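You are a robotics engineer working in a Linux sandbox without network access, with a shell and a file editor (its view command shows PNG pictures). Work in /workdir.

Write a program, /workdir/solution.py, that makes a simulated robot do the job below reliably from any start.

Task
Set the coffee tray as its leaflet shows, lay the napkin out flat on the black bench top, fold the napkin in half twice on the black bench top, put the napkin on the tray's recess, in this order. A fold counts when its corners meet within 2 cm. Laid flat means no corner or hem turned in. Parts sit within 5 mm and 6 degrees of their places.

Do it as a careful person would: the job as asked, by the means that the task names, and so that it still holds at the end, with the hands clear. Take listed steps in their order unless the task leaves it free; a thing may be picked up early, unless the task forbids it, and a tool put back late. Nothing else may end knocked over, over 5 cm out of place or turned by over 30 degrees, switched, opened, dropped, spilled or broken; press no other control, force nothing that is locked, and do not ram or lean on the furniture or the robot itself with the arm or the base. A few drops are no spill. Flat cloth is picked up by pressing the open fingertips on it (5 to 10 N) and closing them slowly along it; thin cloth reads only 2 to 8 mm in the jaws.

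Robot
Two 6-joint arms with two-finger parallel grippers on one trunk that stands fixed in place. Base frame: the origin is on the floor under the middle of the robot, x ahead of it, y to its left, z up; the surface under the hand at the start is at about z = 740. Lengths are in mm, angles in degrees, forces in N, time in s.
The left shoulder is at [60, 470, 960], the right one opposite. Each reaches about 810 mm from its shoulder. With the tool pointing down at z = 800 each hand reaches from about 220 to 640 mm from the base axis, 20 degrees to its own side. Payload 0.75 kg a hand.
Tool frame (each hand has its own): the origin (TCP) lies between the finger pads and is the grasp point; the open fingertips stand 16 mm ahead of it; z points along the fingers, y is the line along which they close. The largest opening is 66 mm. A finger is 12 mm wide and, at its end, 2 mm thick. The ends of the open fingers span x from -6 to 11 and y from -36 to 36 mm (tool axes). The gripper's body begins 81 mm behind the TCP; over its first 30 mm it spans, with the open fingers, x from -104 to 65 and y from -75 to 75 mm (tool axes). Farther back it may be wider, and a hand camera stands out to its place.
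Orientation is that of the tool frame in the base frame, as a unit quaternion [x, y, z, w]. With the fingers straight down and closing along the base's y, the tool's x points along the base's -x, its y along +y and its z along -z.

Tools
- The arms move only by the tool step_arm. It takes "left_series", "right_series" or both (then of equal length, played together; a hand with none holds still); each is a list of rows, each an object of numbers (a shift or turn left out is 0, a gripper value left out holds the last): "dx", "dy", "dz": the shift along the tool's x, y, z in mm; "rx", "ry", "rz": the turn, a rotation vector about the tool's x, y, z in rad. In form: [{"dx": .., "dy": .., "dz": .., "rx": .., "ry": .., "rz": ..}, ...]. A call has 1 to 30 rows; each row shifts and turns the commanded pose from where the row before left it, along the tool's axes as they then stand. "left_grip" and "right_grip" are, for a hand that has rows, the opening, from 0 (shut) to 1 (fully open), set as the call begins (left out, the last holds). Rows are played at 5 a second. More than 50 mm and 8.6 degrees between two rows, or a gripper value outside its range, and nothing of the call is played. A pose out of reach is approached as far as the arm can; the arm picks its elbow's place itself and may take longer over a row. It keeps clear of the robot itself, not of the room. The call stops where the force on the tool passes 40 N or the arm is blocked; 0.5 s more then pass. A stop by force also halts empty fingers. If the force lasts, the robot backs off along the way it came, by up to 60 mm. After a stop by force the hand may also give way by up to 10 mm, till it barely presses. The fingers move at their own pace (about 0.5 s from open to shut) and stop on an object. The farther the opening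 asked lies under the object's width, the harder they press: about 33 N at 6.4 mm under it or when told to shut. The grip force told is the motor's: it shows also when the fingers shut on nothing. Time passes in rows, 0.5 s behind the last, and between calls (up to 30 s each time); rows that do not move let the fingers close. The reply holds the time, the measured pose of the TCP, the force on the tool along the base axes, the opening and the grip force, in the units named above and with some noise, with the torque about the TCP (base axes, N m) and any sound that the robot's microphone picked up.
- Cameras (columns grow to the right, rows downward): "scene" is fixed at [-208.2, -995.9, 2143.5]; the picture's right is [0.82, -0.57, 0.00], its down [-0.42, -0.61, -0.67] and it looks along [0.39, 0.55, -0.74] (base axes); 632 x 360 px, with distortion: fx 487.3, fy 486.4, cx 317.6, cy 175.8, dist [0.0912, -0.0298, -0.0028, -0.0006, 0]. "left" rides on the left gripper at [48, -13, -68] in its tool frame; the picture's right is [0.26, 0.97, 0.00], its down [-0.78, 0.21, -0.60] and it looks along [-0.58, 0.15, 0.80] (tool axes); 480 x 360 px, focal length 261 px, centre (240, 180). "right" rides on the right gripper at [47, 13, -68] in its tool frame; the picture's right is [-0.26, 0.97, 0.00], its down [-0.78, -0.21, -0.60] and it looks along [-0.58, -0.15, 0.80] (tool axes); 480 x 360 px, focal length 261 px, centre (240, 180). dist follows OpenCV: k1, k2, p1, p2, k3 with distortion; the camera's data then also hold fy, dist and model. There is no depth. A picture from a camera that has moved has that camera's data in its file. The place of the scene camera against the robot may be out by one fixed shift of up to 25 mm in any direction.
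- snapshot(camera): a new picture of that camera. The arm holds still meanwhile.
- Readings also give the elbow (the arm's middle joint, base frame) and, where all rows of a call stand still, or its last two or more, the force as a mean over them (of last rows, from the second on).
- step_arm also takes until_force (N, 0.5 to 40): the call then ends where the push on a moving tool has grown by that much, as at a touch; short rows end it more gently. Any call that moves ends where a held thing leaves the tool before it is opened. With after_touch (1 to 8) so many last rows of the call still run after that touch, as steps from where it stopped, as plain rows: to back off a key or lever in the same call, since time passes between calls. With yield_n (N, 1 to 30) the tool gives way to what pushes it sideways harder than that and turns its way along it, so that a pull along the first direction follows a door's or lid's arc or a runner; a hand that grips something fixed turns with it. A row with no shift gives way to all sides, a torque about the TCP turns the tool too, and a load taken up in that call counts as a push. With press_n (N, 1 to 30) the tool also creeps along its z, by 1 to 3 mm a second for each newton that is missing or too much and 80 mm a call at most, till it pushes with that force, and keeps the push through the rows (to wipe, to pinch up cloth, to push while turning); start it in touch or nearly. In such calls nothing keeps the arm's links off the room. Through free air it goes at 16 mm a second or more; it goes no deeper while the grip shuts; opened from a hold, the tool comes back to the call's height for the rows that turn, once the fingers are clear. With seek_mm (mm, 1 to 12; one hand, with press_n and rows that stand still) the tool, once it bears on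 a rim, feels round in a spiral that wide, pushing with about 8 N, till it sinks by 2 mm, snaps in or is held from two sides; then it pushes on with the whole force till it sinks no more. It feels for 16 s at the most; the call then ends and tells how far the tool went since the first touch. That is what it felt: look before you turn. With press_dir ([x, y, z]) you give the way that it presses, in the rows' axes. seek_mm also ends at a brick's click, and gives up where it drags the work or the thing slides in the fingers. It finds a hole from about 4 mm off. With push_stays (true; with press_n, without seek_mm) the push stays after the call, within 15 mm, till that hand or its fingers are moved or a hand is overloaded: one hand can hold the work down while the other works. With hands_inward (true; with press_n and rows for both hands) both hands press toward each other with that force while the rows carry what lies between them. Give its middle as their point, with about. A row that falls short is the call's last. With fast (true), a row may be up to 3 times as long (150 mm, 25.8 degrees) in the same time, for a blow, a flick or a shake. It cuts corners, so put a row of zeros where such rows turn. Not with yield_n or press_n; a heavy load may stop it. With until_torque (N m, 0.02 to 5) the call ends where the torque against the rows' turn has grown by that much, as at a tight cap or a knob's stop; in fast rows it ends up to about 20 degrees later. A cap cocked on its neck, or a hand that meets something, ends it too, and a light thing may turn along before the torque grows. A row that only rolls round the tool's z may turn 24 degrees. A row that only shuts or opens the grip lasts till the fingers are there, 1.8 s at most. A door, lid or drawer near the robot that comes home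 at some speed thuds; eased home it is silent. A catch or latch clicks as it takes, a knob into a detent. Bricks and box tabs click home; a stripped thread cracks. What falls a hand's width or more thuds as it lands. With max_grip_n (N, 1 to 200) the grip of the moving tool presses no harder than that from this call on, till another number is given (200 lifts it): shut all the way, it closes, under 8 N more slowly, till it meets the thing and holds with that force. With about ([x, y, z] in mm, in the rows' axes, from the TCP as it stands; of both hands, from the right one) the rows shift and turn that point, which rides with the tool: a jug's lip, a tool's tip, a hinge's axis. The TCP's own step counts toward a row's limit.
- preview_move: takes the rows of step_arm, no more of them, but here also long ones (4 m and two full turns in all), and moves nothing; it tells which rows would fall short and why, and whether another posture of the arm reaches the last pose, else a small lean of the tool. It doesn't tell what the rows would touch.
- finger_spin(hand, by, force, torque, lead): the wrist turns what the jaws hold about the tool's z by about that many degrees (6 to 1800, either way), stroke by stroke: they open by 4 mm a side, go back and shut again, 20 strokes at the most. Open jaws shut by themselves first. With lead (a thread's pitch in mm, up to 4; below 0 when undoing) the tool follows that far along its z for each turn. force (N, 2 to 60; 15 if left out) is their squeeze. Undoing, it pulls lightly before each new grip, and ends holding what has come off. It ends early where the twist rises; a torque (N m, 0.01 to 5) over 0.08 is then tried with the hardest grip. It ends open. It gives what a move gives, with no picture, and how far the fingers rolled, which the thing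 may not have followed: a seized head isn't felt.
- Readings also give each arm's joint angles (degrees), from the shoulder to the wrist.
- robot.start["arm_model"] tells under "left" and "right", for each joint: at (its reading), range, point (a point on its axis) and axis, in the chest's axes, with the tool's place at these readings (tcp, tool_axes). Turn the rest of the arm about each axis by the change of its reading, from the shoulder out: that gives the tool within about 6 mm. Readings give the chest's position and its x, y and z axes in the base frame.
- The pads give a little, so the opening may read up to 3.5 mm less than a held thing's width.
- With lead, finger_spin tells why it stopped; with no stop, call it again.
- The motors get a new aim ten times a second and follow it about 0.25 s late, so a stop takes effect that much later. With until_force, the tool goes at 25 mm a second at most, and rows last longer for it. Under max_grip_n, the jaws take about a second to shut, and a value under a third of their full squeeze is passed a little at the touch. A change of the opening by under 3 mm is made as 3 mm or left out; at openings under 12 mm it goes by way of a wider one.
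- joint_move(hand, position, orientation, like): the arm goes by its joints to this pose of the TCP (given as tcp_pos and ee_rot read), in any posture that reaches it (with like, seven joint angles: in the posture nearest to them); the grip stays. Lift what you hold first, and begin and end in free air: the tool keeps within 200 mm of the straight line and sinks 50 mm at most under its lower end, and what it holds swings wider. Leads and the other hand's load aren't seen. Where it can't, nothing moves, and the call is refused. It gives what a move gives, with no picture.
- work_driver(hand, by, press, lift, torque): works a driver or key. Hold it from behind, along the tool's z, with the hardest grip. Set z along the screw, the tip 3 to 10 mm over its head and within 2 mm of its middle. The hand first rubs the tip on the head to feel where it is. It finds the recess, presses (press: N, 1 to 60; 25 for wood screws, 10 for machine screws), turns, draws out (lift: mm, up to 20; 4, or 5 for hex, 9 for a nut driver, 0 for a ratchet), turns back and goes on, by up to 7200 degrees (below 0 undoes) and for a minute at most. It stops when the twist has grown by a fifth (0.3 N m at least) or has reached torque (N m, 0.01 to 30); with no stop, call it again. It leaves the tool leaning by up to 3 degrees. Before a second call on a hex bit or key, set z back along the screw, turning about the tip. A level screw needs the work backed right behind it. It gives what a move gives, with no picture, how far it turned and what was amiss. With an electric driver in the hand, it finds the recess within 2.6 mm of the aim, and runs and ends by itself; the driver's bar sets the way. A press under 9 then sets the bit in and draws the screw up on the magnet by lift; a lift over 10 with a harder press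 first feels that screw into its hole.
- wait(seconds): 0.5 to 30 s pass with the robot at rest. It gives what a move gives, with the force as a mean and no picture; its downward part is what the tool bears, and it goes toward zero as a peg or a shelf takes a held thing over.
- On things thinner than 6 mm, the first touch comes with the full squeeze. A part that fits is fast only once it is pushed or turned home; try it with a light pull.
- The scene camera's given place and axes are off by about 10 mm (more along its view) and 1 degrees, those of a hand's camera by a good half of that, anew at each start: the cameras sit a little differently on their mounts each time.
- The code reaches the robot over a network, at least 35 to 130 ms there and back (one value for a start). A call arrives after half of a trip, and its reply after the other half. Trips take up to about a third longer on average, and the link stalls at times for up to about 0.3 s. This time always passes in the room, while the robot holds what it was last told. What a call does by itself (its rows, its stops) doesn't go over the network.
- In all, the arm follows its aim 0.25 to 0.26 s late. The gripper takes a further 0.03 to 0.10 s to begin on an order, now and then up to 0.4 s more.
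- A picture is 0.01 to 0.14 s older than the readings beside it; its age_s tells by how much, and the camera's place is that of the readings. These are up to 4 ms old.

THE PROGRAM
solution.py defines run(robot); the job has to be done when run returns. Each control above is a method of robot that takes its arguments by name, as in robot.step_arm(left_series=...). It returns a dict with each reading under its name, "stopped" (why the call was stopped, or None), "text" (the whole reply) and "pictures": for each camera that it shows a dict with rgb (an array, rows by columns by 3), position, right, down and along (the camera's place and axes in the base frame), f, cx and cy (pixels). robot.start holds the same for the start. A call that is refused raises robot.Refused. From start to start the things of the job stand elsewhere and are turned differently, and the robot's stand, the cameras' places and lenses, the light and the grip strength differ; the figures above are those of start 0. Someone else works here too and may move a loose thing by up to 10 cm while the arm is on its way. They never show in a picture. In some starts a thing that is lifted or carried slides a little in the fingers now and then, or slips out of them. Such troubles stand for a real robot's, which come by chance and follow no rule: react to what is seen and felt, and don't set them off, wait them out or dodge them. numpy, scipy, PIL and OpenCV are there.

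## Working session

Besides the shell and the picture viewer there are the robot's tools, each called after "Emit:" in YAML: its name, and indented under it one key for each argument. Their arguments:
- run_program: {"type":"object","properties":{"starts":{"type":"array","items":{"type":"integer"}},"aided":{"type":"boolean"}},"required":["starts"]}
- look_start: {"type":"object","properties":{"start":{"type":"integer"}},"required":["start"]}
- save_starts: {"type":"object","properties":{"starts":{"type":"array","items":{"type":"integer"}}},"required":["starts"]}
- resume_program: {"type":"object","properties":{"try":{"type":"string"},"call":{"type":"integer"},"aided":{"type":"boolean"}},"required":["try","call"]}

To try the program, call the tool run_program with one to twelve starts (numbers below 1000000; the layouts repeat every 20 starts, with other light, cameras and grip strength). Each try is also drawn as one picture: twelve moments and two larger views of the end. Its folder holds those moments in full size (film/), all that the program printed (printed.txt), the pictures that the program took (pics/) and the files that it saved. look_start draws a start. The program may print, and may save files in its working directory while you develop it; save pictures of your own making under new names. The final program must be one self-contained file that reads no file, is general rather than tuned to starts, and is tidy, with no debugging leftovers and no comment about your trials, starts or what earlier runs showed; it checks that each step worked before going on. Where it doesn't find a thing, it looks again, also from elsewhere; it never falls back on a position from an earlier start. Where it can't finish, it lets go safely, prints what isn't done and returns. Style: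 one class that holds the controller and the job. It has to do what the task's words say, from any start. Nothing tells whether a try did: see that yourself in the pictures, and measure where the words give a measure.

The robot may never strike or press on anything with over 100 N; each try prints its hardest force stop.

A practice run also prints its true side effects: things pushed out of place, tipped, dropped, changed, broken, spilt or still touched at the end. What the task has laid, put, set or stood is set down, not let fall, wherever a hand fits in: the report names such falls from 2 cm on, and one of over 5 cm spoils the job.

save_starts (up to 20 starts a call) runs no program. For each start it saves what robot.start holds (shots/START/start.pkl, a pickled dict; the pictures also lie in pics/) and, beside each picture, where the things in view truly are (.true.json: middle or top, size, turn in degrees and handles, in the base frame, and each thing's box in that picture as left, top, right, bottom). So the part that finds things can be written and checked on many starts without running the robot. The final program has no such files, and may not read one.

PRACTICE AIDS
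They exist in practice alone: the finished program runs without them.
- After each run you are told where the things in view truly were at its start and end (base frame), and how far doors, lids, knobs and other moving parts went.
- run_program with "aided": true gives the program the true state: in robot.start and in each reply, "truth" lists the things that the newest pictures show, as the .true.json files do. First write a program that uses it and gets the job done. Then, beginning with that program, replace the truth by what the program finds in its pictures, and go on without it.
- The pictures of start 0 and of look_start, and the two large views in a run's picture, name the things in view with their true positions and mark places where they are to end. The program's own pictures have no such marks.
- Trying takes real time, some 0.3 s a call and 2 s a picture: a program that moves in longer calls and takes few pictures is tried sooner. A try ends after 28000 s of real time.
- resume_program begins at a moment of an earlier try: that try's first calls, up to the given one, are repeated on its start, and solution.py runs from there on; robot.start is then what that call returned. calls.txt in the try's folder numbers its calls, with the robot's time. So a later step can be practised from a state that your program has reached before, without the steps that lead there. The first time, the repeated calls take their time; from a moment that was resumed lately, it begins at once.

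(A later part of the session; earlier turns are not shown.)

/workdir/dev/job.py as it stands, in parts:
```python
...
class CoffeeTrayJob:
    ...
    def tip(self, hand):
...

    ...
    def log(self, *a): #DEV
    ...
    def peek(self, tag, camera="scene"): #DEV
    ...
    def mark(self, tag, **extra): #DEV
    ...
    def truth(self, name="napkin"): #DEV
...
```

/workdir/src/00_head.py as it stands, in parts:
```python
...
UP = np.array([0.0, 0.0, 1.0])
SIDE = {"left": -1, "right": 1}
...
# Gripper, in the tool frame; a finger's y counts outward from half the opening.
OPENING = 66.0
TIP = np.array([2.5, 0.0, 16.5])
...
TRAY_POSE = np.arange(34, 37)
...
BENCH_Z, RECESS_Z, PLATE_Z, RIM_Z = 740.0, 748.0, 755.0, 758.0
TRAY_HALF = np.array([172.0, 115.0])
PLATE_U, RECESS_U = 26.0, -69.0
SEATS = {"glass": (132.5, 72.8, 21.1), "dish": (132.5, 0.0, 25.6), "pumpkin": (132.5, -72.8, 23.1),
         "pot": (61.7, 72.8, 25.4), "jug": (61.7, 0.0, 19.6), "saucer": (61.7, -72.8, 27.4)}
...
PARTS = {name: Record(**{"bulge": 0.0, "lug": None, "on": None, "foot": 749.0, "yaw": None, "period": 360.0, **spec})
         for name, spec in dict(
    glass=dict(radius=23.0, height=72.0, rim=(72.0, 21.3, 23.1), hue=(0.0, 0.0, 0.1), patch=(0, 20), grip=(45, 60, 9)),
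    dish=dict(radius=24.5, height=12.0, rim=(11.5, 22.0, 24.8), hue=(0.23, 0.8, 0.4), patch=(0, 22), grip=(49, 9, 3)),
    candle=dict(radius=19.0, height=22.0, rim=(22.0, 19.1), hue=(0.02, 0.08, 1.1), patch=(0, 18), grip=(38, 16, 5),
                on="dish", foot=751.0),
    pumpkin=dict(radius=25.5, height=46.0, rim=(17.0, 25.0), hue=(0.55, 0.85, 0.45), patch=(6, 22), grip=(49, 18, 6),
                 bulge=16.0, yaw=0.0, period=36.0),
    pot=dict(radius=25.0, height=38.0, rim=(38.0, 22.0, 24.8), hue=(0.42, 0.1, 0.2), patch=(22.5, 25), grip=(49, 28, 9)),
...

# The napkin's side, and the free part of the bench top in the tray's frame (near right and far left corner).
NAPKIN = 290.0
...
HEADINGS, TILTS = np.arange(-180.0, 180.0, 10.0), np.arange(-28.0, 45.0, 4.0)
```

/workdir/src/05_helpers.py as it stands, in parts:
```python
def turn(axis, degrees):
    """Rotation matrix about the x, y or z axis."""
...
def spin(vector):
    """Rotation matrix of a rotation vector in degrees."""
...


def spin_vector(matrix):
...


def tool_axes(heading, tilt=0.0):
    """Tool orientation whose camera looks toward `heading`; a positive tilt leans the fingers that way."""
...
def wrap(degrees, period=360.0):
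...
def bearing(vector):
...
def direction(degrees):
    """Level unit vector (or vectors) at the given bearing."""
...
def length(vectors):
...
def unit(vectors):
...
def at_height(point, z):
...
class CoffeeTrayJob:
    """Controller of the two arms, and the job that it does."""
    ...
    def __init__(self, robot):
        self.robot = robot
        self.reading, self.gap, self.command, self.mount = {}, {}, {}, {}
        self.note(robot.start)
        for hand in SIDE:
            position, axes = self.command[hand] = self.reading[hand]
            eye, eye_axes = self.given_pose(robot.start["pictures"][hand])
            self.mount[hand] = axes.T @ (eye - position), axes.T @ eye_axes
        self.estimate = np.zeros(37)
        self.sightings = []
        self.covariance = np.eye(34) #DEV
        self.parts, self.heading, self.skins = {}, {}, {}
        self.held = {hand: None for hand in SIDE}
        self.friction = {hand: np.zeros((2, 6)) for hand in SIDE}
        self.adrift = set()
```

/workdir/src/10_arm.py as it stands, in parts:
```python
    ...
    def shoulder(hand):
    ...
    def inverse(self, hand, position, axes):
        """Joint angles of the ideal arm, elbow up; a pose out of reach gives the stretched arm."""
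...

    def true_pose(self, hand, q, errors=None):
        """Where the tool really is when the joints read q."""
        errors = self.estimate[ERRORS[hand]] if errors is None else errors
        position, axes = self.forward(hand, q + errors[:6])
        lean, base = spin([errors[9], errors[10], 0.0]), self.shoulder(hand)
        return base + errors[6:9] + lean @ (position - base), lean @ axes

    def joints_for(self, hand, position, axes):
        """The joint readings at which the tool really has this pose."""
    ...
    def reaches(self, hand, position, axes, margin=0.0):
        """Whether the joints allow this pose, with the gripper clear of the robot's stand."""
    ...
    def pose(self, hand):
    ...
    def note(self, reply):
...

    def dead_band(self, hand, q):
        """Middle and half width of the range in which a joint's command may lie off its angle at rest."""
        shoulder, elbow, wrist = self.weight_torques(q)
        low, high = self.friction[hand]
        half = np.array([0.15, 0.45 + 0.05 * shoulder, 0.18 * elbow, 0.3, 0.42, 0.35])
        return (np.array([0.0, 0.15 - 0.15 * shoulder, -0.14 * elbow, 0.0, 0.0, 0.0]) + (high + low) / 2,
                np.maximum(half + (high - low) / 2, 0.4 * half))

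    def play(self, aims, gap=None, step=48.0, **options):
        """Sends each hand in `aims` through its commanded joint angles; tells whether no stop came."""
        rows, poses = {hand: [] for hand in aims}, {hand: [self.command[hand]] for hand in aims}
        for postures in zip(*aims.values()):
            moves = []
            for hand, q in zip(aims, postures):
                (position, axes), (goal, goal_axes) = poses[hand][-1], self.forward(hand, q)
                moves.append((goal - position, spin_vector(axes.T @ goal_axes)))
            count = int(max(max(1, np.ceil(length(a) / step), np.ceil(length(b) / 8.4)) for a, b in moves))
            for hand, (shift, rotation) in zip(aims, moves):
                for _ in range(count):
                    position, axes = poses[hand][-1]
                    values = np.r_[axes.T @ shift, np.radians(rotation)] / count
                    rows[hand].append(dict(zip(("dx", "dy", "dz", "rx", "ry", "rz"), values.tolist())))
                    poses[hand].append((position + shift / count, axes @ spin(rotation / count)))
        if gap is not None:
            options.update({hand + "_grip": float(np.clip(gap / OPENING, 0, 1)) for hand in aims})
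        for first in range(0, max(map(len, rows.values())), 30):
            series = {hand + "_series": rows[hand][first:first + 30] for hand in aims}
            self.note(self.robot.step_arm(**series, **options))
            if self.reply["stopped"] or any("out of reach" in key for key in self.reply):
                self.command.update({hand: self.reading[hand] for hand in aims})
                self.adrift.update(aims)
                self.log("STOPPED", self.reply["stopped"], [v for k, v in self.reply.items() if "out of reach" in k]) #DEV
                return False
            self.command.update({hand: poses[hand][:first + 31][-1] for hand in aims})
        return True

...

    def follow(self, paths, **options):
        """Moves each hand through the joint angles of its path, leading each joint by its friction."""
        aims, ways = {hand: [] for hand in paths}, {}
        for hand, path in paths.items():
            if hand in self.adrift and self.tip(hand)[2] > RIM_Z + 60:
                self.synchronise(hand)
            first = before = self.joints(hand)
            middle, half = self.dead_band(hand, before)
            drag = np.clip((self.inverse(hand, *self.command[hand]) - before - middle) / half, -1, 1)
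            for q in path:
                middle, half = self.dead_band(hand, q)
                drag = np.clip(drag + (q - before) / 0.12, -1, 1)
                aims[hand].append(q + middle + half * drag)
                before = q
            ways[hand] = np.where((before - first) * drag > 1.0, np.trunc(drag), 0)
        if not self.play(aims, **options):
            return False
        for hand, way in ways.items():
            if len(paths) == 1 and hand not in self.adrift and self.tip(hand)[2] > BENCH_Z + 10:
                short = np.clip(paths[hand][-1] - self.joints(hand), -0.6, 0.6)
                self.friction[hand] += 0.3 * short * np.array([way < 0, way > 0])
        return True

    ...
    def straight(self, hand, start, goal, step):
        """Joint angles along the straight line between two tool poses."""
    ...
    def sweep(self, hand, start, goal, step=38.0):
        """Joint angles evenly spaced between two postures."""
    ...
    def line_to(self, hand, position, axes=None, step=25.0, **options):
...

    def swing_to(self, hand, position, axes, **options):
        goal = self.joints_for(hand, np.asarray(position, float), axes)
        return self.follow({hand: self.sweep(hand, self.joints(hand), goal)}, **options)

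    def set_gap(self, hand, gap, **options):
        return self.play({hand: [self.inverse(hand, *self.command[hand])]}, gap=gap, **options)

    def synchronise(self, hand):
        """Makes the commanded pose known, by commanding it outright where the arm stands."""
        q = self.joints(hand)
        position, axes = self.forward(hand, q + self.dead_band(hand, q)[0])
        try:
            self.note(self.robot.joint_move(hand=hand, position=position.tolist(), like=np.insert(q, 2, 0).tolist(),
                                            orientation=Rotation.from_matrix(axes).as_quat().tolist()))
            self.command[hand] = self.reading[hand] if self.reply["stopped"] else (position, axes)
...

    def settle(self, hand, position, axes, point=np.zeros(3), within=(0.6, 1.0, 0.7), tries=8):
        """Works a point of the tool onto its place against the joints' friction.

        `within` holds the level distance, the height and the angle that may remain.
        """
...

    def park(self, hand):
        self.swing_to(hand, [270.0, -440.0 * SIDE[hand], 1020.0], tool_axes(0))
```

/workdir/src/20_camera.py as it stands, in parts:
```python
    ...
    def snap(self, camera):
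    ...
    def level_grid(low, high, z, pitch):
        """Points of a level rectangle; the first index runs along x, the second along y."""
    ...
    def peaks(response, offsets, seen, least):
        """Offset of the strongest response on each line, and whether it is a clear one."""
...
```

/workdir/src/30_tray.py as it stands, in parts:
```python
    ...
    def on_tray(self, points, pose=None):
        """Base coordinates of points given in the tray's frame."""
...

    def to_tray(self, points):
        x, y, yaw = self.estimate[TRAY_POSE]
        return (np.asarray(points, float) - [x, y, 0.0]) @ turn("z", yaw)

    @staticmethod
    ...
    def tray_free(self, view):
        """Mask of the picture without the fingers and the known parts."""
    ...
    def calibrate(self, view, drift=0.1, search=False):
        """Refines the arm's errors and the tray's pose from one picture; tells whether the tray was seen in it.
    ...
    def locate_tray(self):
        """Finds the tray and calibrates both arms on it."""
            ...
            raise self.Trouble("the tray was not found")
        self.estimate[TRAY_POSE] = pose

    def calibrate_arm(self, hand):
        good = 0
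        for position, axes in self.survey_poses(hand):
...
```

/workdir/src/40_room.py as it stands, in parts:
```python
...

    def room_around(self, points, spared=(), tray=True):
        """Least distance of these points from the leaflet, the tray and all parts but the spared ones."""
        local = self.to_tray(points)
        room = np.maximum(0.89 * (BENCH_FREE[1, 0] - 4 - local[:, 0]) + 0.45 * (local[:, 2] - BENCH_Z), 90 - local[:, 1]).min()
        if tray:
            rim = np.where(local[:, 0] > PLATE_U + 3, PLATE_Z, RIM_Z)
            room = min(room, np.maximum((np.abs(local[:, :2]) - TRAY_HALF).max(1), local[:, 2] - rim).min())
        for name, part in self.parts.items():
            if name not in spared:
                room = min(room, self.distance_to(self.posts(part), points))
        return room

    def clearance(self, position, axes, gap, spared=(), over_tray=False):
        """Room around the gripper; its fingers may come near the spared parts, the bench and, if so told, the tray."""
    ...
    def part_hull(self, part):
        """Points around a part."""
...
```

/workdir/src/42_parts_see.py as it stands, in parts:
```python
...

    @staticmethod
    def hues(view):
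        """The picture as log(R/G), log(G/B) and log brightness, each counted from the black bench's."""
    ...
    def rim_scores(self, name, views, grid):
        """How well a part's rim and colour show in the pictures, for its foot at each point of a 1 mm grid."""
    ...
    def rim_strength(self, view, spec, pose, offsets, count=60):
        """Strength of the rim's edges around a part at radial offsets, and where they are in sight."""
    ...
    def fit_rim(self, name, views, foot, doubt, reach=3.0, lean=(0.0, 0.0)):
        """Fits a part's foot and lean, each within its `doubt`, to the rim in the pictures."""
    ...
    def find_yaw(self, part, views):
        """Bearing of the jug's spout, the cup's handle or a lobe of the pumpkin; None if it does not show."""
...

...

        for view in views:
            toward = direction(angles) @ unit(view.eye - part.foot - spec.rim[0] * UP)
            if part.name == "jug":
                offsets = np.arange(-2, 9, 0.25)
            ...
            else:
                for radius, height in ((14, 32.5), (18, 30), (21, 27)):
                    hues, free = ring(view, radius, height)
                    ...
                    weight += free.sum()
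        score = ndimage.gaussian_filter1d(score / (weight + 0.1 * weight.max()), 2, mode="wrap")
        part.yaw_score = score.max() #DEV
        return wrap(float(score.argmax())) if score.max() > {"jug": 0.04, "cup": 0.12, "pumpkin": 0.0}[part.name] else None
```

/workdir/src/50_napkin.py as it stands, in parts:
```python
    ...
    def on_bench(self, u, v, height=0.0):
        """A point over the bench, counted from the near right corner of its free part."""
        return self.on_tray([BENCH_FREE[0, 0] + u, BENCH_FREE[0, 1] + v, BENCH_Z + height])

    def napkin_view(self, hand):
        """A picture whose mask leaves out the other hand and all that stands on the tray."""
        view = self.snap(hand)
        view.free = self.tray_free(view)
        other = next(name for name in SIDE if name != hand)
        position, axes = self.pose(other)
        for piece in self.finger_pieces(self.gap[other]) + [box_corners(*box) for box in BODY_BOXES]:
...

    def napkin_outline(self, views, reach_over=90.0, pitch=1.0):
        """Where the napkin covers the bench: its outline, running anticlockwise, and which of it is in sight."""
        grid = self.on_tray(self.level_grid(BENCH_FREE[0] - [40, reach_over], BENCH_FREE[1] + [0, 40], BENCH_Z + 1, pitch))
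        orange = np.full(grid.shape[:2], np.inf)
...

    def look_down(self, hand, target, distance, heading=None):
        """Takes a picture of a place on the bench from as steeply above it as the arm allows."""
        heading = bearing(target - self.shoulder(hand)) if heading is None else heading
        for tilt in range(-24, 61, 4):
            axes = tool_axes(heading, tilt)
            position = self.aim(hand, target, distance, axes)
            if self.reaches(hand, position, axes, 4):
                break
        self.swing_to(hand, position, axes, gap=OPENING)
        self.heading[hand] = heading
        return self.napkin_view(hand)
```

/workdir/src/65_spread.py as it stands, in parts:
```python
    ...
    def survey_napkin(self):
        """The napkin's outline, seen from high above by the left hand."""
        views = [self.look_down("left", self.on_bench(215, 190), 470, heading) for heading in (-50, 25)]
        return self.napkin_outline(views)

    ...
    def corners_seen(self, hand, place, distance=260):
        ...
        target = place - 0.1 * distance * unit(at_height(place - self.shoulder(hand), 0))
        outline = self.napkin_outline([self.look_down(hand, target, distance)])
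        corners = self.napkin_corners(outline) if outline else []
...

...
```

View /tmp/m.png

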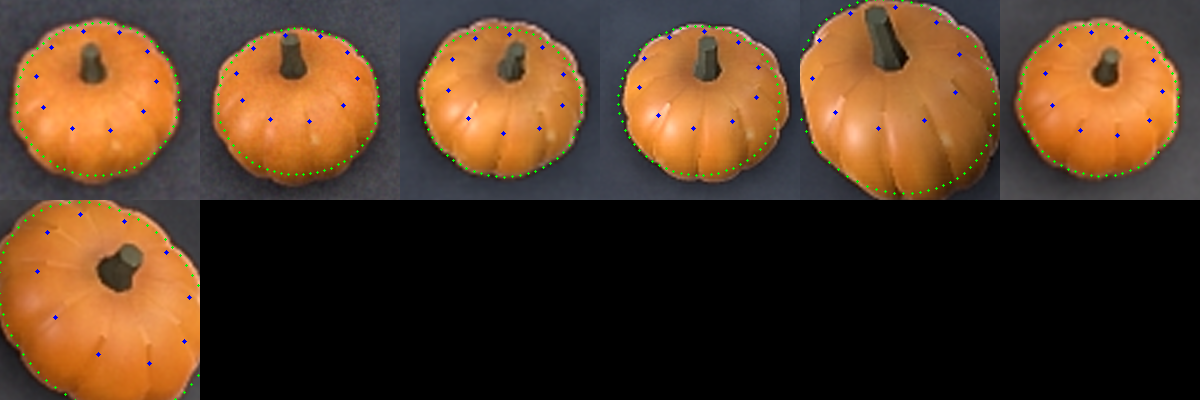

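```bash
cd /workdir; python3 - <<'E'
s=open('src/00_head.py').read()
s=s.replace("rim=(17.0, 25.0)","rim=(19.0, 25.0)").replace("bulge=16.0","bulge=21.0").replace("grip=(49, 18, 6)","grip=(49, 20, 6)")
a=s.index("# The napkin's side")
s=s[:a]+'''HEADINGS, TILTS = np.arange(-180.0, 180.0, 6.0), np.arange(-24.0, 45.0, 4.0)  # the holds that are tried

# The bench in the frame of the tray as first seen: where parts may stand and where the napkin has room (each as near
# right and far left corner), the wall, the two leaning leaflets (foot, end, side) and the next table's things.
PARTS_AREA = np.array([[-215.0, -312.0], [350.0, 85.0]])
BENCH_FREE = np.array([[-205.0, 117.0], [222.0, 500.0]])
WALL_U = 378.0
LEAFLETS = ((218.0, 90.0, 1), (170.0, -308.0, -1))
CLUTTER_V, CLUTTER_Z = -335.0, 772.0

NAPKIN = 290.0  # side
'''
open('src/00_head.py','w').write(s)

s=open('src/42_parts_see.py').read()
a=s.index("                for radius, height in ((14, 32.5)"); b=s.index("        score = ndimage.gaussian_filter1d(score /")
s=s[:a]+'''                offsets = np.arange(-3.5, 3.6, 0.25)
                strength, seen = self.rim_strength(view, spec, pose, offsets, 360)
                miss, found = self.peaks(strength, offsets, seen, 0.2)
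                scallops = found * (miss - ndimage.median_filter(miss, 37, mode="wrap"))
                score += np.clip(scallops, -1, 1) @ np.cos(10 * np.radians(angles[:, None] - angles))
                weight += found.sum()
'''+s[b:]
s=s.replace("            toward = direction(angles) @ unit(view.eye - part.foot - spec.rim[0] * UP)\n","")
s=s.replace('{"jug": 0.04, "cup": 0.12, "pumpkin": 0.0}','{"jug": 0.025, "cup": 0.12, "pumpkin": 0.0}')
open('src/42_parts_see.py','w').write(s)

s=open('src/10_arm.py').read()
a=s.index("    def dead_band"); b=s.index("    def play")
s=s[:a]+'''    def dead_band(self, hand, q):
        """Middle and half width of the range in which a joint's command may lie off its angle at rest."""
        upper, fore, tool = np.sin(np.radians([q[1] + 11.3, q[1] + q[2], q[1] + q[2] + q[4]]))
        weight = 6.2 * upper + 3.6 * fore + 0.65 * tool + 0.12  # rough torque at the shoulder, N m
        low, high = self.friction[hand]
        half = np.array([0.1, 0.45 + 0.05 * weight, 0.3, 0.15, 0.2, 0.2])
        return (np.array([0.0, -0.1 - 0.15 * weight, -0.25, 0.0, 0.0, 0.0]) + (high + low) / 2,
                np.maximum(half + (high - low) / 2, 0.4 * half))

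'''+s[b:]
a=s.index("    @staticmethod\n    def weight_torques"); b=s.index("    def true_pose")
s=s[:a]+s[b:]
s=s.replace('''def follow(self, paths, **options):
        """Moves each hand through the joint angles of its path, leading each joint by its friction."""''','''def follow(self, paths, rest=0, **options):
        """Moves each hand through the joint angles of its path, leading each joint by its friction.

        `rest` more rows let the arm come to a stand, and the friction is learnt from where it does.
        """''')
s=s.replace("            for q in path:\n","            for q in path + path[-1:] * rest:\n")
s=s.replace("if len(paths) == 1 and hand not in self.adrift and self.tip(hand)[2] > BENCH_Z + 10:","if rest and hand not in self.adrift and self.tip(hand)[2] > BENCH_Z + 10:")
a=s.index("    def swing_to"); b=s.index("    def set_gap")
s=s[:a]+'''    def swing_to(self, hand, position, axes, **options):
        """Takes an empty hand to a pose by its joints, arching over what stands in the way."""
        start, goal = self.joints(hand), self.joints_for(hand, np.asarray(position, float), axes)
        path = self.sweep(hand, start, goal)
        share = np.arange(1, len(path) + 1) / len(path)
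        least = min(25.0, *(self.clearance(*self.true_pose(hand, q), OPENING) - 2 for q in (start, goal)))
        for arch in range(0, 31, 5):
            raised = list(path - np.outer(np.sqrt(4 * share * (1 - share)), [0, arch, 0, 0, 0, 0]))
            if all(self.clearance(*self.true_pose(hand, q), OPENING) > least for q in raised):
                break
        if arch: self.log("arch", hand, arch, round(least)) #DEV
        return self.follow({hand: raised}, **options)

'''+s[b:]
a=s.index("    def settle"); b=s.index("    def park")
s=s[:a]+'''    def settle(self, hand, position, axes, point=np.zeros(3), within=(0.8, 1.5, 1.0), tries=6):
        """Works a point of the tool onto its place against the joints' friction.

        `within` holds the level distance, the height and the angle that may remain.
        """
        scale = np.repeat(within, (2, 1, 3))

        def miss(q):
            now, now_axes = self.true_pose(hand, q)
            return np.r_[now + now_axes @ point - position - axes @ point, spin_vector(now_axes @ axes.T)] / scale

        for attempt in range(tries + 1):
            q = self.joints(hand)
            left = miss(q)
            self.trace.append(left * scale) #DEV
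            if max(length(left[:2]), abs(left[2]), length(left[3:])) < 1:
                return True
            slopes = np.array([miss(q + 0.01 * e) - left for e in np.eye(6)]).T / 0.01
            step = -np.linalg.solve(slopes.T @ slopes + np.diag([1, 8, 3, 1, 1, 1]), slopes.T @ left)
            aim = self.inverse(hand, *self.command[hand])
            middle, half = self.dead_band(hand, q)
            slack = np.maximum(half - np.sign(step) * (aim - q - middle), 0) * (np.abs(step) > 0.25 * half)
            if attempt == tries or not self.play({hand: [aim + step + 0.7 * np.sign(step) * slack] * 4}):
                return False

'''+s[b:]
open('src/10_arm.py','w').write(s)

s=open('src/05_helpers.py').read()
s=s.replace("        self.sightings = []\n","        self.sightings = []\n        self.trace = [] #DEV\n")
open('src/05_helpers.py','w').write(s)

s=open('src/30_tray.py').read()
s=s.replace('''    def to_tray(self, points):
        x, y, yaw = self.estimate[TRAY_POSE]
        return (np.asarray(points, float) - [x, y, 0.0]) @ turn("z", yaw)
''','''    def to_tray(self, points, pose=None):
        x, y, yaw = self.estimate[TRAY_POSE] if pose is None else pose
        return (np.asarray(points, float) - [x, y, 0.0]) @ turn("z", yaw)

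    @property
    def bench(self):
        """The tray's pose when first seen, which is the bench's frame."""
        return self.sightings[0].tray if self.sightings else self.estimate[TRAY_POSE]
''')
s=s.replace('''        self.estimate[TRAY_POSE] = pose
''','''        self.estimate[TRAY_POSE] = pose
        self.calibrate(self.look_down("right", self.on_tray([0.0, 0.0, PLATE_Z]), 400), search=True)
        self.park("right")
''')
open('src/30_tray.py','w').write(s)

s=open('src/40_room.py').read()
a=s.index("    def room_around"); b=s.index("        for name, part in self.parts.items():")
s=s[:a]+'''    def room_around(self, points, spared=(), tray=True):
        """Least distance of these points from the fixtures, the tray and all parts but the spared ones."""
        u, v, z = self.to_tray(points, self.bench).T
        room = min((WALL_U - u).min(), np.maximum(v - CLUTTER_V, z - CLUTTER_Z).min(),
                   *(np.maximum(0.89 * (foot - u) + 0.45 * (z - BENCH_Z), side * (end - v)).min() for foot, end, side in LEAFLETS))
        if tray:
            local = self.to_tray(points)
            rim = np.where(local[:, 0] > PLATE_U + 3, PLATE_Z, RIM_Z)
            room = min(room, np.maximum((np.abs(local[:, :2]) - TRAY_HALF).max(1), z - rim).min())
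'''+s[b:]
open('src/40_room.py','w').write(s)

s=open('src/50_napkin.py').read()
s=s.replace("BENCH_FREE[0, 1] + v, BENCH_Z + height])","BENCH_FREE[0, 1] + v, BENCH_Z + height], self.bench)")
s=s.replace("BENCH_FREE[1] + [0, 40], BENCH_Z + 1, pitch))","BENCH_FREE[1] + [0, 40], BENCH_Z + 1, pitch), self.bench)")
a=s.index("    def look_down"); ld=s[a:]; s=s[:a].rstrip()+"\n"
s=s.replace('''    def napkin_view(self, hand):
        """A picture whose mask leaves out the other hand and all that stands on the tray."""
        view = self.snap(hand)
        view.free = self.tray_free(view)
        other = next(name for name in SIDE if name != hand)
''','''    def napkin_view(self, view):
        """Takes the other hand and all that stands on the tray out of a picture's mask."""
        view.free = self.tray_free(view)
        other = next(name for name in SIDE if name != view.camera)
''')
open('src/50_napkin.py','w').write(s)
s=open('src/20_camera.py').read()
s=s.rstrip()+'''

    def look_down(self, hand, target, distance, heading=None):
        """Takes a picture of a place from as steeply above it as the arm allows."""
        heading = bearing(target - self.shoulder(hand)) if heading is None else heading
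        for tilt in range(-24, 61, 4):
            axes = tool_axes(heading, tilt)
            position = self.aim(hand, target, distance, axes)
            if self.reaches(hand, position, axes, 4):
                break
        self.swing_to(hand, position, axes, gap=OPENING, rest=3)
        self.heading[hand] = heading
        return self.snap(hand)

'''
open('src/20_camera.py','w').write(s)
s=open('src/65_spread.py').read()
s=s.replace("views = [self.look_down(\"left\", self.on_bench(215, 190), 470, heading) for heading in (-50, 25)]","views = [self.napkin_view(self.look_down(\"left\", self.on_bench(215, 190), 470, way)) for way in (-50, 25)]")
s=s.replace("self.napkin_outline([self.look_down(hand, target, distance)])","self.napkin_outline([self.napkin_view(self.look_down(hand, target, distance))])")
open('src/65_spread.py','w').write(s)
E
cat >> src/42_parts_see.py <<'E'

    def measure(self, name, views, foot, reach=3.0):
        """An upright part near `foot` with its place and turn as the pictures show them; None if it is not there."""
        spec = PARTS[name]
        grid = self.level_grid(foot[:2] - 40 - reach, foot[:2] + 41 + reach, foot[2], 1.0)
        ring, colour = self.rim_scores(name, views, grid)
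        best = np.unravel_index(np.where(length(grid - foot) < reach, ring + colour, 0).argmax(), ring.shape)
        part = self.fit_rim(name, views, grid[best], [3, 3, 0.1, 0.1, 0.1])
        if spec.yaw is not None:
            part.yaw = self.find_yaw(part, views)
        self.log("measure", name, len(views), "%.2f+%.2f" % (ring[best], colour[best]), "share %.2f/%d" % (part.share, part.shown), (part.foot - foot)[:2], part.yaw) #DEV
        return part if ring[best] > 0.2 and colour[best] > 0.25 and part.share > 0.25 else None

    def survey_parts(self, aside=0.0):
        """Finds the parts that stand on the bench; `aside` turns the views, for a look from elsewhere."""
        places = [self.on_tray([u, v, RIM_Z], self.bench) for u, v in ((-130, -215), (0, -215), (130, -210), (240, -160))]
        views = [self.look_down("right", place, 290, bearing(place - self.shoulder("right")) + aside) for place in places]
        self.parts = {name: part for name, part in self.parts.items() if part.foot[2] > BENCH_Z + 3}
        grid = self.on_tray(self.level_grid(*PARTS_AREA, BENCH_Z, 1.0), self.bench)
        vacant = (np.abs(self.to_tray(grid)[..., :2]) > TRAY_HALF + 12).any(-1)
        scores = {name: sum(self.rim_scores(name, views, grid)) for name in PARTS if name not in self.parts}
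        while scores:
            name = max(scores, key=lambda name: (scores[name] * vacant).max())
            foot = grid[np.unravel_index((scores.pop(name) * vacant).argmax(), vacant.shape)]
            part = self.measure(name, views, foot)
            if part:
                self.parts[name] = part
                vacant &= length(grid - part.foot) > PARTS[name].radius + 16
E
cat > src/45_parts_move.py <<'E'

    # ---------------------------------------------------------------- moving the parts

    @staticmethod
    def grip_pose(part, heading, tilt):
        """Tool pose that holds a part."""
        _, height, depth = PARTS[part.name].grip
        axes = tool_axes(heading, tilt)
        return part.foot + height * UP - axes @ (TIP - depth * UP), axes

    @staticmethod
    def open_gap(name):
        return min(OPENING, PARTS[name].grip[0] + 14)

    def hold_costs(self, hand, part, gap, turned=0.0):
        """How awkward it is to hold a part at each heading (plus `turned`) and tilt; infinite where it cannot be."""
        spec, costs = PARTS[part.name], np.full((len(HEADINGS), len(TILTS)), np.inf)
        outward = bearing(part.foot - self.shoulder(hand))
        for (i, heading), (k, tilt) in itertools.product(enumerate(HEADINGS + turned), enumerate(TILTS)):
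            position, axes = self.grip_pose(part, heading, tilt)
            if spec.lug and abs(wrap(heading - part.yaw, 180)) > 42:
                continue
            if self.reaches(hand, position, axes, 4) and self.reaches(hand, position + 70 * UP, axes, 3):
                room = self.clearance(position, axes, gap, (part.name, spec.on), part.foot[2] > BENCH_Z + 3)
                stretch = max(0.0, 45 - self.joints_for(hand, position, axes)[2])
                if room > 3:
                    costs[i, k] = 0.3 * abs(tilt) + 0.08 * abs(wrap(heading - outward)) + 0.5 * stretch + 60 / room
        return costs

    def route(self, hand, part, goal, heading, turned, tilt):
        """The lowest way, as tool poses, that takes a part upright from where it stands to over its goal."""
        hull = self.part_hull(part) - part.foot
        hull = np.vstack([hull, hull * [0.5, 0.5, 1]])
        count = int(max(length(goal.foot - part.foot) / 20, abs(turned) / 6)) + 1
        for lift in range(24, 100, 12):
            poses, z = [], max(part.foot[2], goal.foot[2]) + lift
            for share in np.linspace(0, 1, count + 1):
                foot = at_height(part.foot + share * (goal.foot - part.foot), z)
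                poses.append(self.grip_pose(Record(name=part.name, foot=foot), heading + share * turned, tilt))
                if not self.reaches(hand, *poses[-1], 2):
                    return None
                if min(self.clearance(*poses[-1], PARTS[part.name].grip[0], (part.name,)),
                       self.room_around(foot + hull @ turn("z", share * turned).T, (part.name,))) < 12:
                    break
            else:
                joints = [self.joints_for(hand, *pose) for pose in poses]
                return poses if np.abs(np.diff(joints, axis=0)).max() < 30 else None
        return None

    def plan_move(self, hand, part, goal):
        """The best hold and route by which one hand moves a part to a goal, or None; the goal's yaw may be open."""
        spec = PARTS[part.name]
        wanted = 0.0 if goal.yaw is None or part.yaw is None else wrap(goal.yaw - part.yaw, spec.period)
        period = spec.period if goal.yaw is not None and part.yaw is not None else HEADINGS[1] - HEADINGS[0]
        taking = self.hold_costs(hand, part, self.open_gap(part.name))
        options = []
        for turned in wanted + period * np.arange(-(270 // period) - 1, 270 // period + 2):
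            if not options or (spec.lug and goal.yaw is None):
                there = Record(name=part.name, foot=goal.foot, yaw=spec.lug and part.yaw + turned)
                leaving, first = self.hold_costs(hand, there, spec.grip[0] + 10, turned), turned
            costs = taking + np.roll(leaving, -round((turned - first) / (HEADINGS[1] - HEADINGS[0])), 0) + 0.02 * abs(turned)
            options += [(costs[i, k], HEADINGS[i], turned, TILTS[k]) for i, k in np.argwhere(np.isfinite(costs))] or [None]
        for cost, heading, turned, tilt in sorted(filter(None, options))[:80]:
            poses = self.route(hand, part, goal, heading, turned, tilt)
            if poses:
                return Record(hand=hand, heading=heading, turned=turned, tilt=tilt, poses=poses, cost=cost)
        return None

    def place_of(self, name):
        """A part as it is to stand on the tray."""
        spec = PARTS[name]
        foot = self.parts[spec.on].foot if spec.on else self.on_tray([*SEATS[name][:2], 0.0])
        return Record(name=name, foot=at_height(foot, spec.foot), lean=np.zeros(2),
                      yaw=None if spec.yaw is None else spec.yaw + self.estimate[TRAY_POSE][2])

    def holds_part(self, hand, name):
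        return abs(self.gap[hand] + 1 - PARTS[name].grip[0]) < 4.5

    def pick(self, part, plan):
        """Looks at a part once more from just over it, and grips it; gives it as it stood, or None."""
        hand, gap = plan.hand, self.open_gap(part.name)
        position, axes = self.grip_pose(part, plan.heading, plan.tilt)
        above = (PARTS[part.name].height - PARTS[part.name].grip[1] + 25) * UP
        self.swing_to(hand, position + above + 35 * UP, axes, gap=OPENING)
        self.line_to(hand, position + above, axes, rest=3)
        seen = self.measure(part.name, [self.snap(hand)], part.foot, 7.0)
        if seen is None:
            self.line_to(hand, position + above + 40 * UP, axes)
            return None
        if seen.yaw is None or part.yaw is None or abs(wrap(seen.yaw - part.yaw, PARTS[part.name].period)) > 12:
            seen.yaw = part.yaw
        self.parts[part.name] = seen
        position, axes = self.grip_pose(seen, plan.heading, plan.tilt)
        self.line_to(hand, position + above - 12 * UP, axes, gap=gap, rest=3)
        self.settle(hand, position + above - 12 * UP, axes, TIP, within=(1.5, 4, 1.5), tries=3)
        self.line_to(hand, position + 1 * UP, axes, step=6, rest=3)
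        self.settle(hand, position, axes, TIP, within=(1.5, 1.2, 1.5), tries=3)
        self.log("at", self.tip(hand) - position - axes @ TIP, len(self.trace)); self.trace = [] #DEV
        grasp = self.pose(hand)
        self.set_gap(hand, 0, max_grip_n=GRIP)
        self.set_gap(hand, 0)
        self.log("gripped", self.gap[hand], self.reply[hand + "_gripper_force"], self.pose(hand)[0] - grasp[0]) #DEV
        if not self.holds_part(hand, part.name):
            self.release(hand, gap)
            return None
        position, axes = self.pose(hand)
        foot = (seen.foot - position) @ axes
        return Record(name=part.name, foot=foot * [1, 0, 1], axes=axes.T @ turn("z", seen.yaw or 0.0), turned=seen.yaw is not None)

    def release(self, hand, gap):
        """Opens the fingers and lifts them straight off."""
        self.set_gap(hand, gap)
        position, axes = self.pose(hand)
        self.line_to(hand, position + 60 * UP, axes, step=15, rest=3)

    def held_part(self, hand, hold, view):
        """Corrects how a part sits in the fingers from a picture; tells whether it shows there."""
        position, axes = view.tool
        up = axes @ hold.axes[:, 2]
        part = self.fit_rim(hold.name, [view], position + axes @ hold.foot, [4, 4, 2, 4, 4] if not PARTS[hold.name].bulge
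                            else [4, 4, 0.5, 0.1, 0.1], 4.0, np.degrees([-up[1], up[0]]))
        yaw = bearing(axes @ hold.axes[:, 0])
        seen = self.find_yaw(part, [view]) if hold.turned else None
        change = 0.0 if seen is None else wrap(seen - yaw, PARTS[hold.name].period)
        self.log("in hand", hold.name, "%.2f/%d" % (part.share, part.shown), (part.foot - position) @ axes - hold.foot, part.lean - np.degrees([-up[1], up[0]]), round(change, 1)) #DEV
        if part.share > 0.3:
            hold.foot = (part.foot - position) @ axes
            hold.axes = axes.T @ spin([*part.lean, 0.0]) @ turn("z", yaw + change * (abs(change) < 15))
        return part

    def set_down(self, hand, hold, goal, entry):
        """Lowers a held part onto its goal; `entry` is the height at which its foot meets the seat's edge."""
        now = self.pose(hand)[1] @ hold.axes
        yaw = bearing(now[:, 0])
        if goal.yaw is not None and hold.turned:
            yaw += wrap(goal.yaw - yaw, PARTS[hold.name].period)
        axes = turn("z", yaw) @ hold.axes.T
        position = goal.foot - axes @ hold.foot
        over = position + (entry - goal.foot[2] + 4) * UP
        self.line_to(hand, over + UP, axes, step=8, rest=3)
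        self.settle(hand, over, axes, hold.foot, within=(0.8, 2.5, 1.2))
        foot = lambda: self.pose(hand)[0] + self.pose(hand)[1] @ hold.foot - goal.foot #DEV
        self.log("over", foot(), len(self.trace)); self.trace = [] #DEV
        self.line_to(hand, position - 1.5 * UP, axes, step=2.5, rest=4)
        self.log("down", foot(), self.reply[hand + "_ft_force"]) #DEV
        self.note(self.robot.step_arm(**{hand + "_series": [{}] * 3}, press_n=6, seek_mm=4, press_dir=(-axes[2]).tolist()))
        self.command[hand] = self.reading[hand]
        self.adrift.add(hand)
        self.log("seek", foot(), self.reply[hand + "_ft_force"], self.reply["stopped"], {k: v for k, v in self.reply.items() if not k.startswith(("left", "right", "chest", "text", "pict", "truth", "stopped", "time"))}) #DEV

    def move_part(self, part, goal, plan):
        """Carries out a planned move; tells whether the part was let go at its goal."""
        hand, spec = plan.hand, PARTS[part.name]
        self.log("MOVE", part.name, hand, plan.heading, plan.tilt, round(plan.turned), "lift", round(plan.poses[0][0][2] - self.grip_pose(part, 0, plan.tilt)[0][2]), "cost", round(plan.cost)) #DEV
        hold = self.pick(part, plan)
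        if hold is None:
            return False
        del self.parts[part.name]
        path = self.straight(hand, self.pose(hand), plan.poses[0], 12) + [self.joints_for(hand, *pose) for pose in plan.poses[1:]]
        entry = max(PLATE_Z, goal.foot[2] + 5) if spec.on is None else goal.foot[2] + 10
        over = self.grip_pose(Record(name=part.name, foot=at_height(goal.foot, entry + 18)), plan.heading + plan.turned, plan.tilt)
        self.follow({hand: path + self.straight(hand, plan.poses[-1], over, 12)}, rest=3)
        if not self.holds_part(hand, part.name):
            self.log("LOST", self.gap) #DEV
            return False
        view = self.snap(hand)
        self.parts[part.name] = self.held_part(hand, hold, view)
        self.parts[part.name].yaw = bearing(view.tool[1] @ hold.axes[:, 0])
        before = self.estimate[TRAY_POSE]
        ok = self.calibrate(view, drift=1.0) #DEV
        self.log("tray", ok, getattr(view, "fit", None), self.estimate[TRAY_POSE] - before) #DEV
        goal = self.place_of(part.name)
        self.set_down(hand, hold, goal, entry)
        self.release(hand, min(OPENING, spec.grip[0] + 10))
        self.parts[part.name] = goal
        return True
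E
sed -i 's/^HEADINGS, TILTS = np.arange(-180.0, 180.0, 10.0).*//' src/00_head.py; sed -i 's/^OPENING = 66.0/OPENING = 66.0\nGRIP = 20.0  # squeeze on the parts, N/' src/00_head.py
cat > exp/p3.py <<'E'
LONG=dict(glass='small water glass',dish='brass candle dish',pumpkin='mini pumpkin',pot='red sugar pot',jug='little cream jug',saucer='little saucer',cup='green coffee cup',lid='wooden sugar lid',candle='night light candle')
def run(robot):
    robot=Rec(robot); J=CoffeeTrayJob(robot)
    J.locate_tray(); J.calibrate_arm('right'); J.survey_parts(); J.mark('survey')
    for n in PARTS:
        if n not in J.parts: J.log('MISSING',n); continue
        t=time.time(); goal=J.place_of(n); plan=J.plan_move('right',J.parts[n],goal); J.log('plan time',round(time.time()-t,1))
        if not plan: J.log('NO PLAN',n); continue
        if J.move_part(J.parts[n],goal,plan):
            J.set_gap('right',66); v=J.snap('right'); g=J.parts[n]; p=J.fit_rim(n,[v],g.foot,[3,3,.3,8,8]); J.log('CHECK',n,p.foot-g.foot,p.lean,round(p.share,2),J.find_yaw(p,[v]) if g.yaw is not None else '',J.truth(LONG[n]) and [J.truth(LONG[n])[k] for k in('centre','yaw','tilt','foot_top_z')])
        J.mark(n)
    J.look_down('right',J.on_tray([90,0,760]),260); J.peek('end','right'); J.park('right')
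E
python3 dev/build.py exp/p3.py
```

```text
(no output)
```

Emit:
run_program:
  starts: [2]
  aided: true

```text
start 2: the program ran to its end; ended at 405 s after 187 calls; force stops 0; side effects: none; picture: runs/032_start2/film.png
truly, at the start (base frame, mm): small water glass middle [723.0, -265.0, 776.0], turned 140.0 degrees; brass candle dish middle [681.0, -425.0, 746.0], turned 75.0 degrees; mini pumpkin middle [696.0, -350.0, 763.0], turned 99.0 degrees; red sugar pot middle [354.0, -461.0, 759.0], turned -77.0 degrees; little cream jug middle [536.0, -343.0, 766.0], turned 96.0 degrees; little saucer middle [430.0, -359.0, 748.0], turned 71.0 degrees; green coffee cup middle [300.0, -361.0, 765.0], turned -79.0 degrees; wooden sugar lid middle [494.0, -455.0, 753.0], turned -147.0 degrees; night light candle middle [602.0, -407.0, 751.0], turned 108.0 degrees; napkin middle [416.0, 140.0, 760.0], its own corners [[466.0, 237.0, 741.0], [413.0, 145.0, 741.0], [336.0, 71.0, 741.0], [308.0, 143.0, 741.0]], 22% lying open; black bench top top [545.0, -67.0, 740.0], turned 90.0 degrees; tray's recess top [391.0, -172.0, 748.0], turned -90.0 degrees; oak coffee tray middle [460.0, -172.0, 749.0], turned -90.0 degrees; pin frog middle [315.0, -535.0, 750.0], turned -90.0 degrees; raffia spool middle [395.0, -535.0, 754.0], turned -90.0 degrees; stem tape middle [475.0, -535.0, 749.0], turned -90.0 degrees
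truly, at the end (base frame, mm): small water glass middle [597.0, -98.0, 784.0], turned 165.0 degrees; brass candle dish middle [681.0, -425.0, 746.0], turned 75.0 degrees; mini pumpkin middle [598.0, -246.0, 771.0], turned 93.0 degrees; little cream jug middle [528.0, -173.0, 774.0], turned -91.0 degrees; little saucer middle [526.0, -243.0, 756.0], turned 93.0 degrees; green coffee cup middle [525.0, -253.0, 778.0], turned -91.0 degrees; wooden sugar lid middle [528.0, -97.0, 792.0], turned -118.0 degrees; night light candle middle [644.0, -363.0, 751.0], turned 106.0 degrees; napkin middle [416.0, 140.0, 760.0], its own corners [[466.0, 237.0, 741.0], [413.0, 145.0, 741.0], [336.0, 71.0, 741.0], [308.0, 143.0, 741.0]], 22% lying open; black bench top top [545.0, -67.0, 740.0], turned 90.0 degrees; tray's recess top [395.0, -172.0, 748.0], turned -90.0 degrees; pin frog middle [315.0, -535.0, 750.0], turned -90.0 degrees; raffia spool middle [395.0, -535.0, 754.0], turned -90.0 degrees; stem tape middle [475.0, -535.0, 749.0], turned -90.0 degrees; brown box inner wall middle [430.0, -632.0, 741.0], turned to -0.0 degrees (shut 90.0, open 0.0); brown box right front ear middle [317.0, -692.0, 741.0], turned to -0.0 degrees (shut 90.0, open 0.0)
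truly, parts that move: brown box inner wall turns from 90 (shut) to 0 (open) degrees: -0 at the start, -0 to -0 on the way, -0 at the end; brown box right front ear turns from 90 (shut) to 0 (open) degrees: -0 at the start, -0 to -0 on the way, -0 at the end
```

```bash
cd /workdir; grep -v CHECKPOINT runs/032_start2/log.txt | cut -c8-230 | sed 's/  */ /g; s/, /,/g'; tail -5 runs/032_start2/printed.txt
```

```text
#1 arch left 25 -30
#10 calibrate right [ 40. 8. 103. 1. 68. 5.] (251,258,array([ 1.4,2.1,1.4,-0.1,-0.1,1.3])) [ 453.2 -171.92 -0.56] [0,0]
#12 calibrate right [ 6. 10. 105. 18. 58. -161.] (195,240,array([ 4.7,-8.3,1.8,0.2,1.2,0.9])) [ 458.02 -177.94 -0.47] [0,1,0]
#14 calibrate right [ -7. -17. 147. 41. 31. -162.] (200,252,array([-2.7,-7.4,-0.3,0.1,-0.2,0.6])) [ 457.95 -177.76 -0.46] [0,1,1,1]
#16 calibrate right [ 40. -30. 149. 26. 36. 45.] (293,308,array([-3.4,-2.1,1.2,-0.1,-0.2,0.4])) [ 458.49 -177.47 -0.29] [1,1,1,3,1]
#19 calibrate right [ 73. 19. 105. -53. 54. -163.] (297,311,array([-2.6,1. ,0.5,-0.1,-0. ,0.2])) [ 457.81 -177.3 -0.28] [1,1,1,2,3,0]
#21 calibrate right [ 35. 37. 65. -8. 64. -162.] (243,248,array([-3.2,-2.5,-0.2,0. ,-0. ,0.3])) [ 458.06 -177.32 -0.31] [0,1,1,3,3,1,0]
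#24 calibrate right [ 48. 49. 36. 2. 93. 104.] (287,293,array([-3.2,2.4,-0.1,-0.1,0. ,0.2])) [ 458.18 -177.36 -0.29] [0,1,1,3,2,1,0,1]
#32 measure candle 4 0.93+0.90 share 0.66/180 [0.09 0.02] None
#32 measure saucer 4 0.90+0.90 share 0.58/156 [-0.19 -0.45] None
#32 measure lid 4 0.86+0.87 share 0.61/179 [-0.23 0.53] None
#32 measure jug 4 0.77+0.89 share 0.54/178 [0.63 0.41] -84.0
#32 measure pot 4 0.78+0.77 share 0.68/93 [-0.35 -0.49] None
#32 measure dish 4 0.83+0.67 share 0.62/140 [ 2.45 -1.17] None
#32 measure cup 4 0.76+0.67 share 0.49/91 [-0.05 -0.39] -80.0
#32 measure pumpkin 4 0.58+0.82 share 0.54/150 [-3.43 0.78] 8.0
#32 measure glass 4 0.44+0.77 share 0.41/120 [-2.41 -1.31] None
#32 plan time 0.3
#32 MOVE glass right 18.0 32.0 18 lift 33 cost 24
#35 measure glass 1 0.45+0.63 share 0.88/60 [0.23 0.11] None
#38 at [0.02 0.26 0.79] 3
#40 gripped 43.4 18.9 [-1.21 -0.61 -4.07]
#42 in hand glass 0.30/46 [-3.16 -0.74 2.49] [1.24 0.34] 0.0
#42 tray False (12,12,array([-1.6,0.4,0.3,-0.1,-0.2,-0. ])) [0. 0. 0.]
#49 over [2.26 0.01 8.17] 7
#50 down [5.59 2.05 7.99] [-0.7,-0.3,10.1]
#51 seek [5.45 2.93 4.29] [6.5,3.5,8.0] None {'the right tool went since the first touch': [0.1,0.8,-3.5]}
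#55 CHECK glass [-0.1 -1.35 -0.2 ] [-0.71 0.48] 0.88 [[592.0,-99.0,784.0],165.0,0,[748.0,820.0]]
#55 plan time 0.5
#55 NO PLAN dish
#55 plan time 0.8
#55 MOVE candle right 36.0 28.0 -60 lift 47 cost 34
#55 arch right 5 25
#59 measure candle 1 0.11+0.11 share 0.13/60 [-1.02 -3.37] None
#60 plan time 0.7
#60 MOVE pumpkin right 30.0 20.0 -8 lift 33 cost 20
#63 measure pumpkin 1 0.44+0.75 share 0.68/44 [ 1.79 -0.55] -63.0
#69 at [-0.34 -0.1 0.56] 6
#71 gripped 49.3 19.8 [-0.02 0.42 -0.42]
#73 in hand pumpkin 0.74/50 [ 2.02 -0.38 -2.96] [ 0. -0.01] -3.1
#73 tray True (25,30,array([-0. ,1.3,0.1,-0.2,-0. ,-0.1])) [ 0.1 -0.68 -0.03]
#74 over [-0.55 -0.01 9.69] 1
#75 down [1.12 0.14 1.21] [0.8,0.2,5.4]
#76 seek [ 2.13 -0.73 0.87] [-1.3,0.2,8.5] None {'the right tool went since the first touch': [0.2,-1.1,-0.2]}
#80 CHECK pumpkin [3.09 0.79 0.2 ] [4.14 1.44] 0.86 3.0 [[596.0,-245.0,771.0],93.0,0,[748.0,794.0]]
#80 plan time 1.5
#80 MOVE pot right 66.0 4.0 -42 lift 33 cost 17
#84 measure pot 1 0.72+0.66 share 0.87/60 [-0.03 0.88] None
#86 at [0.51 0.11 1.19] 2
#88 gripped 48.6 19.3 [-0.51 -0.36 -0.5 ]
#90 in hand pot 0.95/40 [ 0.09 -0.73 -0.83] [-0.08 0.36] 0.0
#90 tray True (40,42,array([-2. ,-1.4,-0.7,0.8,0.1,-0.3])) [1.66 1.06 0.13]
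#94 over [ 0.01 -0.46 8.38] 4
#95 down [-0.56 -0.84 0.55] [-6.0,-4.7,5.9]
#96 seek [ 0.19 -0.8 -1.01] [-11.9,-8.0,8.3] None {'the right tool went since the first touch': [0.5,-0.1,-1.3]}
#100 CHECK pot [ 0.18 -0.95 0.12] [-0.03 -0.54] 0.9 [[523.0,-99.0,767.0],-118.0,0,[748.0,786.0]]
#100 plan time 1.4
#100 MOVE lid right 0.0 4.0 30 lift 66 cost 10
#104 measure lid 1 0.77+0.78 share 0.92/60 [-0.15 -0.58] None
#108 at [-0.69 0.02 -0.32] 4
#110 gripped 15.6 18.0 [-0.71 0.71 -1.39]
#112 in hand lid 0.79/34 [-0.87 -0.77 0.89] [ 1.28 -2.69] 0.0
#112 tray True (54,54,array([-0.3,-0.1,-1. ,0.5,-0.4,0.2])) [ 0.37 -0.12 -0.1 ]
#114 over [-0.25 -0.28 13.57] 2
#115 down [-0.8 -1.43 -1.91] [-3.8,-4.5,0.5]
#116 seek [ 3.13 2.4 -6.58] [9.0,7.9,11.2] None {'the right tool went since the first touch': [1.9,2.5,-3.7]}
#120 CHECK lid [ 1.74 2.64 -0.01] [10.18 -2.03] 0.72 [[526.0,-96.0,792.0],-118.0,0,[779.0,805.0]]
#120 plan time 0.9
#120 MOVE jug right -84.0 0.0 174 lift 45 cost 20
#124 measure jug 1 0.63+0.82 share 0.83/60 [-0.53 0.12] -84.0
#127 at [-0.77 -1.03 -0.8 ] 3
#129 gripped 39.8 19.3 [0.5 0.01 0.09]
#132 in hand jug 0.66/38 [-5. 2.76 -0.38] [1.38 3.8 ] 89.0
#132 tray True (32,35,array([ 0. ,0.3,-0.5,-0.1,-0.3,-0.2])) [-0.01 -0.15 0.12]
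#139 over [-0.25 0.33 10.98] 7
#140 down [0.31 3.59 1.65] [-8.3,-3.8,5.1]
#141 seek [ 3.05 5.41 -2.93] [0.5,1.5,7.1] None {'the right tool went since the first touch': [2.2,1.5,-4.2]}
#145 CHECK jug [ 0.08 1.9 -0.1 ] [3.85 2.67] 0.78 96.0 [[526.0,-173.0,774.0],-91.0,0,[748.0,800.0]]
#145 plan time 1.6
#145 MOVE saucer right 18.0 8.0 24 lift 33 cost 17
#149 measure saucer 1 0.77+0.80 share 1.00/60 [0.44 0.29] None
#152 at [ 0.55 0.96 -0.23] 3
#154 gripped 55.4 18.9 [-0.4 -0.29 -0.3 ]
#156 in hand saucer 0.85/47 [-0.25 -0.57 0.44] [ 0.41 -1.23] 0.0
#156 tray True (50,59,array([-0.4,-0.4,0.1,0. ,-0. ,0. ])) [ 0.34 0.28 -0. ]
#157 over [ 0.16 0.28 11.49] 1
#158 down [ 1.49 0.59 -0.98] [1.6,-0.1,4.2]
#159 seek [ 1.74 -0.12 -2.49] [-5.9,-1.9,8.7] None {'the right tool went since the first touch': [-0.3,-1.1,-1.4]}
#163 CHECK saucer [ 0.19 -2.31 -0.19] [-0.64 1.75] 0.98 [[525.0,-246.0,756.0],95.0,0,[748.0,764.0]]
#163 plan time 0.9
#163 MOVE cup right 60.0 0.0 -10 lift 37 cost 15
#167 measure cup 1 0.67+0.62 share 0.65/60 [0.54 0.83] -81.0
#170 at [ 0.09 -0.19 -0.22] 3
#172 gripped 51.9 19.2 [-0.2 -0.62 0.02]
#174 in hand cup 1.00/40 [ 0.93 -0.92 -1.37] [-0.69 0.21] 2.7
#174 tray False (14,14,array([-1.6,0.8,-0.5,0.3,0.1,0. ])) [0. 0. 0.]
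#176 over [ 0.16 0.54 14.58] 2
#177 down [1.18 1.04 1.32] [3.9,2.5,7.5]
#178 seek [ 1.58 -1.1 0.29] [-9.3,-5.5,8.4] None {'the right tool went since the first touch': [0.7,-2.6,-1.0]}
#182 CHECK cup [2.52 1.27 0.25] [ 2.85 -1.53] 0.78 -92.0 [[525.0,-253.0,778.0],-91.0,0,[753.0,803.0]]
#186 TRUTH end [[466,237,741],[413,145,741],[336,71,741],[308,143,741]] 0.22 808.0
```

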